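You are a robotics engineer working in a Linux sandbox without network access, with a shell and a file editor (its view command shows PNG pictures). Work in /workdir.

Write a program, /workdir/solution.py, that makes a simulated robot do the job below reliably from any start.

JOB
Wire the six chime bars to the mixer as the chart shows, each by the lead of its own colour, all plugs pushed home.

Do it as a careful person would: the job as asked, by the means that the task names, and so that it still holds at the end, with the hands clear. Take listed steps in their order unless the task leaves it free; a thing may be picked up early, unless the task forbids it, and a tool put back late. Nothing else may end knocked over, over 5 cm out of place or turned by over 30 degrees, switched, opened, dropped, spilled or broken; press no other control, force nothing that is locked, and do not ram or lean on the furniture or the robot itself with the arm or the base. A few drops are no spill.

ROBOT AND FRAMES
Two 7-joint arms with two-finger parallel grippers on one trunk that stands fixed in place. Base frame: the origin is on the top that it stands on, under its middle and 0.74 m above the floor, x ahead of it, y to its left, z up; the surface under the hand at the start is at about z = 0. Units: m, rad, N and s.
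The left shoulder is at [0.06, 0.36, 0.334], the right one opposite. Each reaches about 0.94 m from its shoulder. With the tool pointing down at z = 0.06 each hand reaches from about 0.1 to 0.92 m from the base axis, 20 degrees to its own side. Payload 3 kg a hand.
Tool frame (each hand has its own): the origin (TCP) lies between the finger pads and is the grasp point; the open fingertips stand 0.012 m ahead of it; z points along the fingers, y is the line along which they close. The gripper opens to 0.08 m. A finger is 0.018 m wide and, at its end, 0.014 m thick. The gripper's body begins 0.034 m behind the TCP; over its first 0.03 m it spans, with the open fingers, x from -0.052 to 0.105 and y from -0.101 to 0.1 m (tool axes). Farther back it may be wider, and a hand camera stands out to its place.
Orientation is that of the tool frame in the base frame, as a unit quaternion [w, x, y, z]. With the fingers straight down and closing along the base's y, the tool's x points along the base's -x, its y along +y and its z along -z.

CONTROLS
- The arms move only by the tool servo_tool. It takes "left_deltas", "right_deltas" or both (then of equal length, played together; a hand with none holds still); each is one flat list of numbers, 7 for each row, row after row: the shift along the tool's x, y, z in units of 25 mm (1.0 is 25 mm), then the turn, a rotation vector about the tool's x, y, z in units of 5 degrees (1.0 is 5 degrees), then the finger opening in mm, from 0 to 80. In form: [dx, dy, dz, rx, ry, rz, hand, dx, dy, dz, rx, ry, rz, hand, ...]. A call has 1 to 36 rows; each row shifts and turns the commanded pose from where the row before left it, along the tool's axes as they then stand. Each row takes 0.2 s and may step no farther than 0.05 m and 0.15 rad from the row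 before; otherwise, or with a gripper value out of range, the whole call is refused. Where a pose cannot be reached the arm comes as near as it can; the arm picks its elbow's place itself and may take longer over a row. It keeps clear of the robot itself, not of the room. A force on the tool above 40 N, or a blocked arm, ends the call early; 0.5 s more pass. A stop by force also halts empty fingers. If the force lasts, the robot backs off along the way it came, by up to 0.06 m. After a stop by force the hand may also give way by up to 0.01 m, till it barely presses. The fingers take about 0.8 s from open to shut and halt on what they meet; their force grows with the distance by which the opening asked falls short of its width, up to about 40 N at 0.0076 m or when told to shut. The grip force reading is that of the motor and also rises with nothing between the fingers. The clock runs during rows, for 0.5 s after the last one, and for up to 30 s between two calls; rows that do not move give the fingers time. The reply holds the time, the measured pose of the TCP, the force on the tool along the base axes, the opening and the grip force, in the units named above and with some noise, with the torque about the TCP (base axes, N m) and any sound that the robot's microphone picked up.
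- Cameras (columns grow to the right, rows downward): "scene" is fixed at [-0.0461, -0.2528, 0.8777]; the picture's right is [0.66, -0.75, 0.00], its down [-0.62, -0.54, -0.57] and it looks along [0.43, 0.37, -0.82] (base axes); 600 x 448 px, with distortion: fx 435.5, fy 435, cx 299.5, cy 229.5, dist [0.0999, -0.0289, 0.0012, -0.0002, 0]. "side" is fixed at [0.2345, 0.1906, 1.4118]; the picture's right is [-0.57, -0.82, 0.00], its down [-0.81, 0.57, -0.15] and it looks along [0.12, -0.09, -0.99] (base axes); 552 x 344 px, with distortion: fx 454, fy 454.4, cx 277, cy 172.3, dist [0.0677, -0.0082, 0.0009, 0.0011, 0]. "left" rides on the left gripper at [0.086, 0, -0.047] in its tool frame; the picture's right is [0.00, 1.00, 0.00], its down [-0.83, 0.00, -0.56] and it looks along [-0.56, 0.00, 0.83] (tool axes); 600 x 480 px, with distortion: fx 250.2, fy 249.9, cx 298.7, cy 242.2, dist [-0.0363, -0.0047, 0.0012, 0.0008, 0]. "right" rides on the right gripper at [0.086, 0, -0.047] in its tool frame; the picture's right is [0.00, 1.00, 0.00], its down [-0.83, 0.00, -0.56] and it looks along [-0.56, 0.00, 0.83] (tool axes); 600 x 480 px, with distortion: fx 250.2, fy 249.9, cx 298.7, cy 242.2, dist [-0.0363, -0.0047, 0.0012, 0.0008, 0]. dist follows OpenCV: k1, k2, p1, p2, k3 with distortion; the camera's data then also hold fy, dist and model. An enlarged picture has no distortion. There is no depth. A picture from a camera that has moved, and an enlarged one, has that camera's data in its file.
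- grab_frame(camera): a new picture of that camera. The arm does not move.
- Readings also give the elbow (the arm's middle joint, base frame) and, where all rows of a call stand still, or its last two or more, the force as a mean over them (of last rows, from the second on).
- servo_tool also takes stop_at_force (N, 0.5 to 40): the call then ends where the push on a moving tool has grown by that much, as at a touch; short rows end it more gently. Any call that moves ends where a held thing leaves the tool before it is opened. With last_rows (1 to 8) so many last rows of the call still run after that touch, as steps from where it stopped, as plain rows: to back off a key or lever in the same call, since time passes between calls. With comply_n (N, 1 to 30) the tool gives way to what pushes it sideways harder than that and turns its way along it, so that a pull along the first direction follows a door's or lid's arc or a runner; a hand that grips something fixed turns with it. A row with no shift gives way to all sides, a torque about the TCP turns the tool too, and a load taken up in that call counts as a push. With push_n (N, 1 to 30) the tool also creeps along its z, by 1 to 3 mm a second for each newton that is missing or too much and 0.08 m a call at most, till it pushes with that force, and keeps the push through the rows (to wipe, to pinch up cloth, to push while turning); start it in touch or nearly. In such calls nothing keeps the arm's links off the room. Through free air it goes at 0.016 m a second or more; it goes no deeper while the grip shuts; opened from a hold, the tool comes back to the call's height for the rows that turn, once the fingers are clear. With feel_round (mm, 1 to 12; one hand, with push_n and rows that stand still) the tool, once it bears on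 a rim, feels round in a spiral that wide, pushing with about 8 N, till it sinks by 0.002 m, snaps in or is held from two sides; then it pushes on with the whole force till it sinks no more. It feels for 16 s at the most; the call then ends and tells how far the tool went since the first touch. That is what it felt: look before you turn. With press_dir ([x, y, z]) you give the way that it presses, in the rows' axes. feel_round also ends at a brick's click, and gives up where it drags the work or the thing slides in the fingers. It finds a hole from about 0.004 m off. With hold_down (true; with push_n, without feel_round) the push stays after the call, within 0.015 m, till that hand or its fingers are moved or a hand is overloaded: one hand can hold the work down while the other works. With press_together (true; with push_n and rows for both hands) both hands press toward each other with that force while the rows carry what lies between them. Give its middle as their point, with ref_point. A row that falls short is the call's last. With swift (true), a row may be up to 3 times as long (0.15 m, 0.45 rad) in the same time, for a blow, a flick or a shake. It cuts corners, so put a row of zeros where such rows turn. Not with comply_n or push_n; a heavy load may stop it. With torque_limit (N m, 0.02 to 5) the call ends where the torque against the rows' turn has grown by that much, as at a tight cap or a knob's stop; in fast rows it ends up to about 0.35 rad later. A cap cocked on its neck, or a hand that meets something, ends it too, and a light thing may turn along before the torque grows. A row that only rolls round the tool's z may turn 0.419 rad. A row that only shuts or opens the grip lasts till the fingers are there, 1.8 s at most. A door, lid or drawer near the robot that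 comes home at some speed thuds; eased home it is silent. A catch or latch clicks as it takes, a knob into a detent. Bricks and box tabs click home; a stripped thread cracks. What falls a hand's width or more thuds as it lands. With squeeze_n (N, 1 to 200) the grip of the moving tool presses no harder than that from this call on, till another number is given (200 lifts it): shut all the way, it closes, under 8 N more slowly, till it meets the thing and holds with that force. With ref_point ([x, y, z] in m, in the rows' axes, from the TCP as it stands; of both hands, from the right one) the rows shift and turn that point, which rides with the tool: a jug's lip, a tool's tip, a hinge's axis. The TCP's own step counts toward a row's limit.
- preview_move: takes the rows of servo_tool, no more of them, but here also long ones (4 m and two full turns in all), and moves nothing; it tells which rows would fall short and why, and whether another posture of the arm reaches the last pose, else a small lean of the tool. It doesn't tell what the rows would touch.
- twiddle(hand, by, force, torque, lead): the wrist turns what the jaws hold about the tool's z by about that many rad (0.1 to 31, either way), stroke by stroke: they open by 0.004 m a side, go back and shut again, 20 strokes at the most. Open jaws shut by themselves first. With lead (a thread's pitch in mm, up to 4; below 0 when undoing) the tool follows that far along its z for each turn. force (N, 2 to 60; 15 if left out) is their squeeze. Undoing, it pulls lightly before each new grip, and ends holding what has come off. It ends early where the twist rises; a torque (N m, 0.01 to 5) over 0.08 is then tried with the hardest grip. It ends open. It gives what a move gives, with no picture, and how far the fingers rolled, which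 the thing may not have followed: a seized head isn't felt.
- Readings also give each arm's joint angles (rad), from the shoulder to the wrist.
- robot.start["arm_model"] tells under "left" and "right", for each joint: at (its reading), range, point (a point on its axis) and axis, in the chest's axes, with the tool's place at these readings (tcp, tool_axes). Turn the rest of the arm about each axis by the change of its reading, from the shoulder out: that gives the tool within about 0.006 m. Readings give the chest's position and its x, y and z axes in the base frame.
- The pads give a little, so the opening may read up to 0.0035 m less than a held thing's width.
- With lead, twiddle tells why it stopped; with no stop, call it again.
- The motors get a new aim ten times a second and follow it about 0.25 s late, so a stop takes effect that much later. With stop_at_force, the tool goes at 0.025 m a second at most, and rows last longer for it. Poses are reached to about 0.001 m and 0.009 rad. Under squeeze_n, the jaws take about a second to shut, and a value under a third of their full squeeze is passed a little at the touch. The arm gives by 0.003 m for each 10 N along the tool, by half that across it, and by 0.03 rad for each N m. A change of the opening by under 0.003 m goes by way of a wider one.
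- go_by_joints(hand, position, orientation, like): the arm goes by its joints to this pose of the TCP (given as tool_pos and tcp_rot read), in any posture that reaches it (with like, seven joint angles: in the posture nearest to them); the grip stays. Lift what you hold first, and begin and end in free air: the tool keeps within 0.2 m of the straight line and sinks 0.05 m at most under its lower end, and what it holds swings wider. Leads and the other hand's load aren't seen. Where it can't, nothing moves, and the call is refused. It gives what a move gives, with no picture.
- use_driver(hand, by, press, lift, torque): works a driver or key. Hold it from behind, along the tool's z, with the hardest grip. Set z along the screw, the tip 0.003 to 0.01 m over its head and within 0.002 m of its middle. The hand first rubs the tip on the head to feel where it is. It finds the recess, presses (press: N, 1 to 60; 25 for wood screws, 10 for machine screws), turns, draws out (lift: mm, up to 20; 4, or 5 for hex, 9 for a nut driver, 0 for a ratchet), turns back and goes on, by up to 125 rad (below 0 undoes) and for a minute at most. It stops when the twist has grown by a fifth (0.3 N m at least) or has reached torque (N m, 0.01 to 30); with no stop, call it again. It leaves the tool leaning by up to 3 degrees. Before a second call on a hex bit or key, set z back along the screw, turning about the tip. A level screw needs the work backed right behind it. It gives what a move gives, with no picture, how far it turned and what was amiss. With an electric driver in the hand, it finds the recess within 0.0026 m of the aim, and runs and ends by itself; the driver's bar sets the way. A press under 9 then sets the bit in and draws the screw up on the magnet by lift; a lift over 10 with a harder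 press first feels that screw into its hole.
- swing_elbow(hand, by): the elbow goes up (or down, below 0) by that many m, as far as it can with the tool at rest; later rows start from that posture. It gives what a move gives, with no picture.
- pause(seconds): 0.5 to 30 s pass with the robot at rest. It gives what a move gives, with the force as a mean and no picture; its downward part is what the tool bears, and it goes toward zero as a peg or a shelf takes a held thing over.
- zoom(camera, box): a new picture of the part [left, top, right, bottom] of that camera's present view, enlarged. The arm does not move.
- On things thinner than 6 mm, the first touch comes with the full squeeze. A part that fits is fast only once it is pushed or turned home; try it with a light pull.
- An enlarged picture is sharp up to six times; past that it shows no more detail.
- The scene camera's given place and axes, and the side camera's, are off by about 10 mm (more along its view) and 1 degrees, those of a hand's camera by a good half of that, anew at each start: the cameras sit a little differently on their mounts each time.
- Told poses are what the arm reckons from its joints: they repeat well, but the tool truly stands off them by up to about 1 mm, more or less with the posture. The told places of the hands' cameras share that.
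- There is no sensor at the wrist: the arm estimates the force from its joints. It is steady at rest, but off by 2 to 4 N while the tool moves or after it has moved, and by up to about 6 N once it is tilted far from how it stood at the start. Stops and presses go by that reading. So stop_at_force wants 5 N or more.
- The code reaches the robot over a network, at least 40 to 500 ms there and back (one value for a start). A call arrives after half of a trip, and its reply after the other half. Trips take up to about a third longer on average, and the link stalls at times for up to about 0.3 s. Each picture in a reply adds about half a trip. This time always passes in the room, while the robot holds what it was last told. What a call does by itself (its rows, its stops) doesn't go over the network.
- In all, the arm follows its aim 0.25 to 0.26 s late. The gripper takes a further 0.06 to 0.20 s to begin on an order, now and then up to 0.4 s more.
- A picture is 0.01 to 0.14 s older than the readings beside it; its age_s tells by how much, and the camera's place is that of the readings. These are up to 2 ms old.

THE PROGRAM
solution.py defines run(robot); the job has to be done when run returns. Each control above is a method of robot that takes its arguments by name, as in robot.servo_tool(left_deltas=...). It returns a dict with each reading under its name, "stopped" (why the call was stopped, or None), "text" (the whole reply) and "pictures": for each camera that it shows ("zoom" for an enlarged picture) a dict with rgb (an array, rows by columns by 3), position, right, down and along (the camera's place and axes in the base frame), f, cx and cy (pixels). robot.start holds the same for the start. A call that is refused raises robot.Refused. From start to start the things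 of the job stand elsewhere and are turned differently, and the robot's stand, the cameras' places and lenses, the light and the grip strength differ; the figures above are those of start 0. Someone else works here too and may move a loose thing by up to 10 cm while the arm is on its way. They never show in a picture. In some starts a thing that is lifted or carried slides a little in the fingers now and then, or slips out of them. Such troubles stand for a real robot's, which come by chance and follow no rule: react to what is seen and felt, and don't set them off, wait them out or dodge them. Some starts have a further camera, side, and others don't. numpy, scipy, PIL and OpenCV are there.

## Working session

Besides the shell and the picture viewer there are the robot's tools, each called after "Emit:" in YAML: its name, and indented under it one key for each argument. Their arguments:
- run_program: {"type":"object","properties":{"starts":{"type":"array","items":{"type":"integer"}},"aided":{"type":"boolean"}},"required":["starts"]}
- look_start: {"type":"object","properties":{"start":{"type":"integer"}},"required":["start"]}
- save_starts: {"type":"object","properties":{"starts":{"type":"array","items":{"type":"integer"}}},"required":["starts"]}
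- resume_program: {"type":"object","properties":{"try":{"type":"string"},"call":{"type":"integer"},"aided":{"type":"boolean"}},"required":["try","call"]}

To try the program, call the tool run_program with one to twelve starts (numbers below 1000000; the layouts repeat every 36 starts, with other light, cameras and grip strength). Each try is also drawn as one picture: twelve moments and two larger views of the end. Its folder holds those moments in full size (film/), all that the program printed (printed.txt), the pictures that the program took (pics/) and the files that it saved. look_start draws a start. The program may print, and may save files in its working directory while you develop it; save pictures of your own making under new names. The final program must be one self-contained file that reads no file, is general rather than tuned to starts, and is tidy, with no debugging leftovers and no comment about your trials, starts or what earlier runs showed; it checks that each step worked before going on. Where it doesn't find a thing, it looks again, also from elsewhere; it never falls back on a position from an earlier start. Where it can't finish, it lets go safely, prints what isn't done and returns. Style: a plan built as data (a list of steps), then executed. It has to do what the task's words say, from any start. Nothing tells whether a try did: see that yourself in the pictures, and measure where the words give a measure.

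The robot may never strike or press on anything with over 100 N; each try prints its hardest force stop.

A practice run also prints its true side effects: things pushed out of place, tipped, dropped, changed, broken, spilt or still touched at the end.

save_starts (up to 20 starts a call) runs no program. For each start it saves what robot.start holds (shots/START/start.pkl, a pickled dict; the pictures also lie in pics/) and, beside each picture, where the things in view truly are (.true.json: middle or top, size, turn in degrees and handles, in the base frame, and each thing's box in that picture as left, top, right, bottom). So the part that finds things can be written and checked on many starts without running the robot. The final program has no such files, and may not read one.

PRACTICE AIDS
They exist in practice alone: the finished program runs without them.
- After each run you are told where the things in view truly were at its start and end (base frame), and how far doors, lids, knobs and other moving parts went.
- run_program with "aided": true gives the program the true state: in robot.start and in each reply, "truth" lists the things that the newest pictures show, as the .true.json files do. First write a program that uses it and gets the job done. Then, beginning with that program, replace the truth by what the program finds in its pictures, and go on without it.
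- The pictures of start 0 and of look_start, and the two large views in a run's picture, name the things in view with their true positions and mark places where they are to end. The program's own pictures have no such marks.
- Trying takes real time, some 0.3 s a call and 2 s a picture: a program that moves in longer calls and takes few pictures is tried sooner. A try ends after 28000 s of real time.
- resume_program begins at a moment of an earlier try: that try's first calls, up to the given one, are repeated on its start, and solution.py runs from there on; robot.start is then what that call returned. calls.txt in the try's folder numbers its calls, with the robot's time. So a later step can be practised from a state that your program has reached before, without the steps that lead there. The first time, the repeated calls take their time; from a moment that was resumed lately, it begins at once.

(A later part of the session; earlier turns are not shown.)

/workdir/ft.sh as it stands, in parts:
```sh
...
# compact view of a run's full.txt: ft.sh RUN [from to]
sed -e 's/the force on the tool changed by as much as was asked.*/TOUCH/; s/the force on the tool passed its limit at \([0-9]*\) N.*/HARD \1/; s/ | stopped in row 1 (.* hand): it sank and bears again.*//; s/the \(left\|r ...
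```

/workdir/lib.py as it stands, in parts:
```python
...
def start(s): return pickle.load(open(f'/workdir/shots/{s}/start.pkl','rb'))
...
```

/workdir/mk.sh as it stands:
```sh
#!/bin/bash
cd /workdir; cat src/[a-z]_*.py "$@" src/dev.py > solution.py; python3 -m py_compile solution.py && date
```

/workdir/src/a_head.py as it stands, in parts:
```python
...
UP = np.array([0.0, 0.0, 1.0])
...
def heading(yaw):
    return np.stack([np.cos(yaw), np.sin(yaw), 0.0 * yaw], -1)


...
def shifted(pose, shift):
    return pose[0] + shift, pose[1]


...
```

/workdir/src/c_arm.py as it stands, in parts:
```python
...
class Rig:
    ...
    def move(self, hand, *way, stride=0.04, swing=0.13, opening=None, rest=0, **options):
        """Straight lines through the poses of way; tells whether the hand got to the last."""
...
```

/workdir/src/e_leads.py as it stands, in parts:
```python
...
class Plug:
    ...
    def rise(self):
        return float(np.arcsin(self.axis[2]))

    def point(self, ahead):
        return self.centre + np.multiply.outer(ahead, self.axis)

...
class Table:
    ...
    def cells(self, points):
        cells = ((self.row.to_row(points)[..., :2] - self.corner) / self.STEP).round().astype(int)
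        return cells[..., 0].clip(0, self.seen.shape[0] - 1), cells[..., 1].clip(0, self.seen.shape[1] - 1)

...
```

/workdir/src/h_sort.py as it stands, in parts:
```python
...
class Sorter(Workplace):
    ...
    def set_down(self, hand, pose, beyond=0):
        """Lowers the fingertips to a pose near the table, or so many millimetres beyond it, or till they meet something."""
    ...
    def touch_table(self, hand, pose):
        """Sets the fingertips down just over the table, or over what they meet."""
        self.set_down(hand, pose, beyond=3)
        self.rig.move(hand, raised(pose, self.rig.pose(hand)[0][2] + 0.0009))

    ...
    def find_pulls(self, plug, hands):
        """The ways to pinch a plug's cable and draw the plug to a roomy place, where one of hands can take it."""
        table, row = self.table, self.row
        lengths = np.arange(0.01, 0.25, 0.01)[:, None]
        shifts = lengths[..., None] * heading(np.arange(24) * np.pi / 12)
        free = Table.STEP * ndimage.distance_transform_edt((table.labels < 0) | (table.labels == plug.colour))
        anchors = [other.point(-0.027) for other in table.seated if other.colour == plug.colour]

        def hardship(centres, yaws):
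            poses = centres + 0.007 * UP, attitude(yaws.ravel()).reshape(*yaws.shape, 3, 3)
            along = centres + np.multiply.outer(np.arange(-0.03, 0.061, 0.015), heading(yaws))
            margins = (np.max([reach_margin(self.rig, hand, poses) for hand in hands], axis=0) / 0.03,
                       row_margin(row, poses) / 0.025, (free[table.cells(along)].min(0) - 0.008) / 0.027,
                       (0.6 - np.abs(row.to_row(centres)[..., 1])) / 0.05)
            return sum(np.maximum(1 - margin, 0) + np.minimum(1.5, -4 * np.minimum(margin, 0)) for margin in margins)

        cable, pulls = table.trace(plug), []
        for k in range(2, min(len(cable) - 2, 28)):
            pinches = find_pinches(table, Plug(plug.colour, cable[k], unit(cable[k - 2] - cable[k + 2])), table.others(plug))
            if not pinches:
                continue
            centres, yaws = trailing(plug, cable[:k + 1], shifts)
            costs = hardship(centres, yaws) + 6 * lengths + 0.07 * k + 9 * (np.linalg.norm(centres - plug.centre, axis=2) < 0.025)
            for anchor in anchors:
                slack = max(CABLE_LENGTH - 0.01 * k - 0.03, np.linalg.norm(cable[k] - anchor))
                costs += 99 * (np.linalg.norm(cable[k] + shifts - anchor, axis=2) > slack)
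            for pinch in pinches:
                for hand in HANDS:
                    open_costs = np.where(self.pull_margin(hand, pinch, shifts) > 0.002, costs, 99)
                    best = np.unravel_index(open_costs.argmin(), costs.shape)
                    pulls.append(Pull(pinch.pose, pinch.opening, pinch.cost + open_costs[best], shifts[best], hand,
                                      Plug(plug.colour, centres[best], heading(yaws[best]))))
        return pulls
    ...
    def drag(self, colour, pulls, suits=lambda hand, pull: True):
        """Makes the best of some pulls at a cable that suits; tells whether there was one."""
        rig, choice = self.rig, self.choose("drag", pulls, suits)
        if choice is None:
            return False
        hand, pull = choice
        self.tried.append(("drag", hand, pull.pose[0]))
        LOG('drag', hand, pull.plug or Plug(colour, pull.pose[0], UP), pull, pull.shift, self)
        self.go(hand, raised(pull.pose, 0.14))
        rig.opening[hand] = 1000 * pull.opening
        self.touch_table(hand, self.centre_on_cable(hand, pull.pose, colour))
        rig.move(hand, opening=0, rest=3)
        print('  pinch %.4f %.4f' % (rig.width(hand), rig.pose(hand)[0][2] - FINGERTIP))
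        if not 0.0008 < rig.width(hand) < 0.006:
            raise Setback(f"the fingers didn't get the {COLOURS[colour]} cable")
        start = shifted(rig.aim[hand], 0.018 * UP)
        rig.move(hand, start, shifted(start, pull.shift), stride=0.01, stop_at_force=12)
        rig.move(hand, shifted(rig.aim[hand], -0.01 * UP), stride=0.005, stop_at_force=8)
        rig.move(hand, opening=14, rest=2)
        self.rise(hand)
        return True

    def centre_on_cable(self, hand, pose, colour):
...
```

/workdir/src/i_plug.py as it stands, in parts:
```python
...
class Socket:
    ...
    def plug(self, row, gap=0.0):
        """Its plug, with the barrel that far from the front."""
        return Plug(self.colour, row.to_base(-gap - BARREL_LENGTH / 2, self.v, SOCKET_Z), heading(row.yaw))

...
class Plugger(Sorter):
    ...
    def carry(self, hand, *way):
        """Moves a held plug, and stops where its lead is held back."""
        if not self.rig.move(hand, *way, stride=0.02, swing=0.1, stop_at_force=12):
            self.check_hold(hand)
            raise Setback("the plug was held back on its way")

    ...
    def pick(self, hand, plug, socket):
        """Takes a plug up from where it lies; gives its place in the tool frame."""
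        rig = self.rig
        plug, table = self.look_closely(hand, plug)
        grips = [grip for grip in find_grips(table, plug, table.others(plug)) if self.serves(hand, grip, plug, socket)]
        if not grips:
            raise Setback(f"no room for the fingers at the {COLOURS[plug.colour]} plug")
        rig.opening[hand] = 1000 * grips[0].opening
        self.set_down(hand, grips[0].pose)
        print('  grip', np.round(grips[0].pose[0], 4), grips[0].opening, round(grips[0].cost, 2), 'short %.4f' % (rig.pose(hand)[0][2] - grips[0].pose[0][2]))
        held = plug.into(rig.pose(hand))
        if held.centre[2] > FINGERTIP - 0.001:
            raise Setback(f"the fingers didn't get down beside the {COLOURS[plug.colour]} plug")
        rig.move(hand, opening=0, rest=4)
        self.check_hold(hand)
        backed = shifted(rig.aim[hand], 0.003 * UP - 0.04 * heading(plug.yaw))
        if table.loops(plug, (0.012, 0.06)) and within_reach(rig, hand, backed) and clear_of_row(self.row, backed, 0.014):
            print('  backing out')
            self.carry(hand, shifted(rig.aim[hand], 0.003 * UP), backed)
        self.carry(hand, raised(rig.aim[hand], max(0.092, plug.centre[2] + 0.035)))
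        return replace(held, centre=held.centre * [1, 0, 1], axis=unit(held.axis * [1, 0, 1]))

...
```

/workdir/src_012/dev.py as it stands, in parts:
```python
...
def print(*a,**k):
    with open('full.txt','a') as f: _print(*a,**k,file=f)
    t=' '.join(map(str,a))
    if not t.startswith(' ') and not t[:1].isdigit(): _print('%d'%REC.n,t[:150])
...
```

View /workdir/view/a.png

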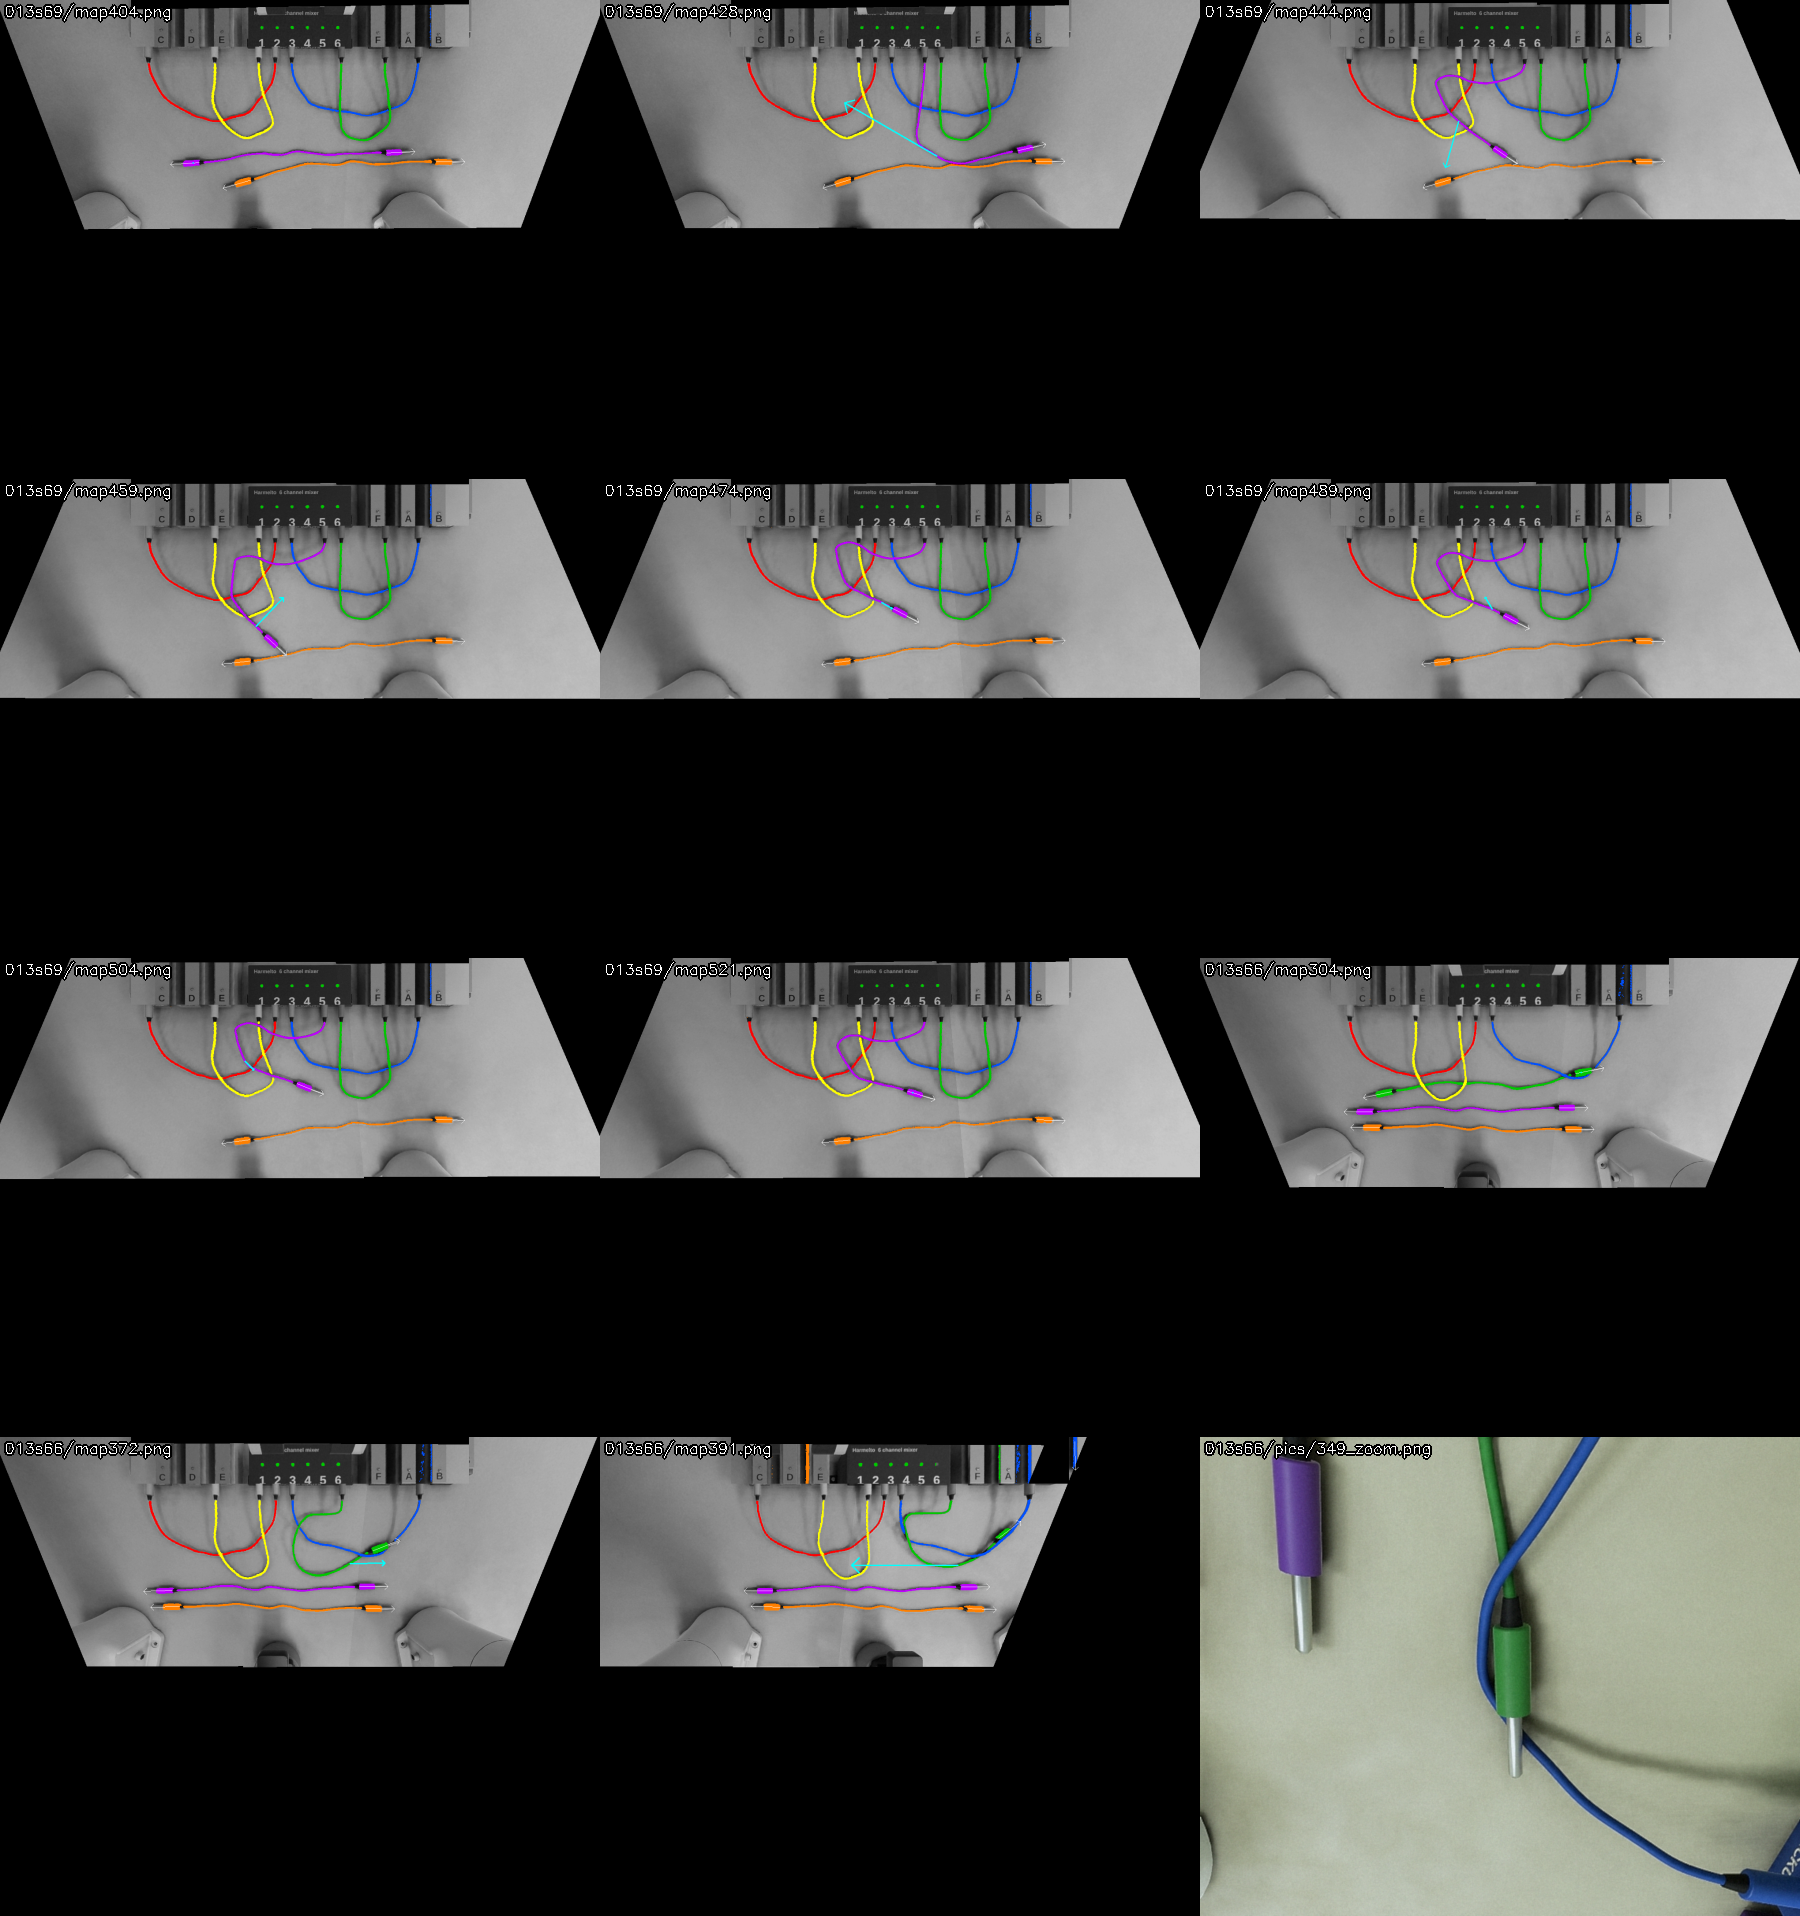

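```bash
cd /workdir && grep -H "isn't where\|hold no plug\|can't be made out\|didn't stay\|come out\|didn't go into\|won't go\|blocked" runs/0{09,1}*/full.txt 2>/dev/null | cut -c1-170 | sed 's/runs\///;s/\/full.txt//' | head -40; grep -h "left the tool\|slid\|heard" runs/013*/full.txt | sed 's/.*heard/heard/' | cut -c1-60 | sort | uniq -c | sort -rn | head; python3 - <<'EOF'
import re,glob,numpy as np
for f in sorted(glob.glob('/workdir/runs/013*/full.txt')):
    L=open(f).read().split('\n'); out=[]
    for a,b in zip(L,L[1:]):
        if ' held ' in a and 'was' in b:
            p=[np.array(re.search(r'\[([^\]]*)\]',x).group(1).split(),float) for x in (a,b)]
            d=p[0]-p[1]
            if abs(d[0])>2.5 or abs(d[2])>2.5: out.append(a.split()[0]+str(np.round(d,1)))
    print(f.split('/')[-2],out)
EOF
```

```text
     75 heard: snap | stopped in row 1 (left hand): it sank and bear
     68 heard: snap | stopped in row 1 (right hand): it sank and bea
      1 heard: snap | stopped in row 1 (right hand): the force on th
013_start37 []
013_start38 ['305[ 3.  -0.9  2. ]']
013_start42 ['297[ 3.9 -0.   0.6]']
013_start43 []
013_start47 []
013_start49 []
013_start51 []
013_start56 []
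013_start58 []
013_start66 []
013_start69 []
013_start80 []
```

```bash
cd /workdir && cp -r src src_013 && python3 - <<'EOF'
import re
def sub(f,a,b):
    s=open(f).read(); assert s.count(a)==1,(f,a,s.count(a)); open(f,'w').write(s.replace(a,b))
sub('src/h_sort.py',"self.set_down(hand, pose, beyond=3)","self.set_down(hand, pose, beyond=2)")
sub('src/h_sort.py',"""        rig.move(hand, opening=14, rest=2)
        self.rise(hand)
        return True
""","""        self.slip_out(hand, (start[0] - rig.aim[hand][0]) * [1, 1, 0])
        return True

    def slip_out(self, hand, back):
        \"\"\"Lets go of a cable, and goes some way back before rising, as the cable's bend would cling to a finger.\"\"\"
        rig, back = self.rig, back * 0.035 / max(0.035, np.linalg.norm(back))
        rig.move(hand, opening=14, rest=2)
        rig.move(hand, shifted(rig.aim[hand], 0.6 * back), shifted(rig.aim[hand], back + 0.03 * UP), stride=0.006)
        self.rise(hand)
""")
sub('src/h_sort.py',"""        anchors = [other.point(-0.027) for other in table.seated if other.colour == plug.colour]

        def hardship""","""        wired = [other.colour for other in table.seated if other.colour != plug.colour]
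        looped = ndimage.maximum_filter(np.isin(table.labels, wired), 21)
        anchors = [other.point(-0.027) for other in table.seated if other.colour == plug.colour]

        def hardship""")
sub('src/h_sort.py',"""            for anchor in anchors:
                slack""","""            costs += 1.5 * np.maximum.accumulate(looped[table.cells(cable[k] + shifts)])
            for anchor in anchors:
                slack""")
sub('src/i_plug.py',"""        backed = shifted(rig.aim[hand], 0.003 * UP - 0.04 * heading(plug.yaw))
""","""        rig.move(hand, shifted(rig.aim[hand], 0.003 * UP))
        backed = shifted(rig.aim[hand], -0.04 * heading(plug.yaw))
""")
sub('src/i_plug.py',"self.carry(hand, shifted(rig.aim[hand], 0.003 * UP), backed)","self.carry(hand, backed)")
sub('src/h_sort.py',"""        start = shifted(rig.aim[hand], 0.018 * UP)
        rig.move(hand, start, shifted(start, pull.shift), stride=0.01, stop_at_force=12)""","""        start = shifted(rig.aim[hand], 0.018 * UP)
        rig.move(hand, start, stride=0.01)
        rig.move(hand, shifted(start, pull.shift), stride=0.01, stop_at_force=12)""")
EOF
./mk.sh
```

```text
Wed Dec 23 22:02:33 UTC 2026
```

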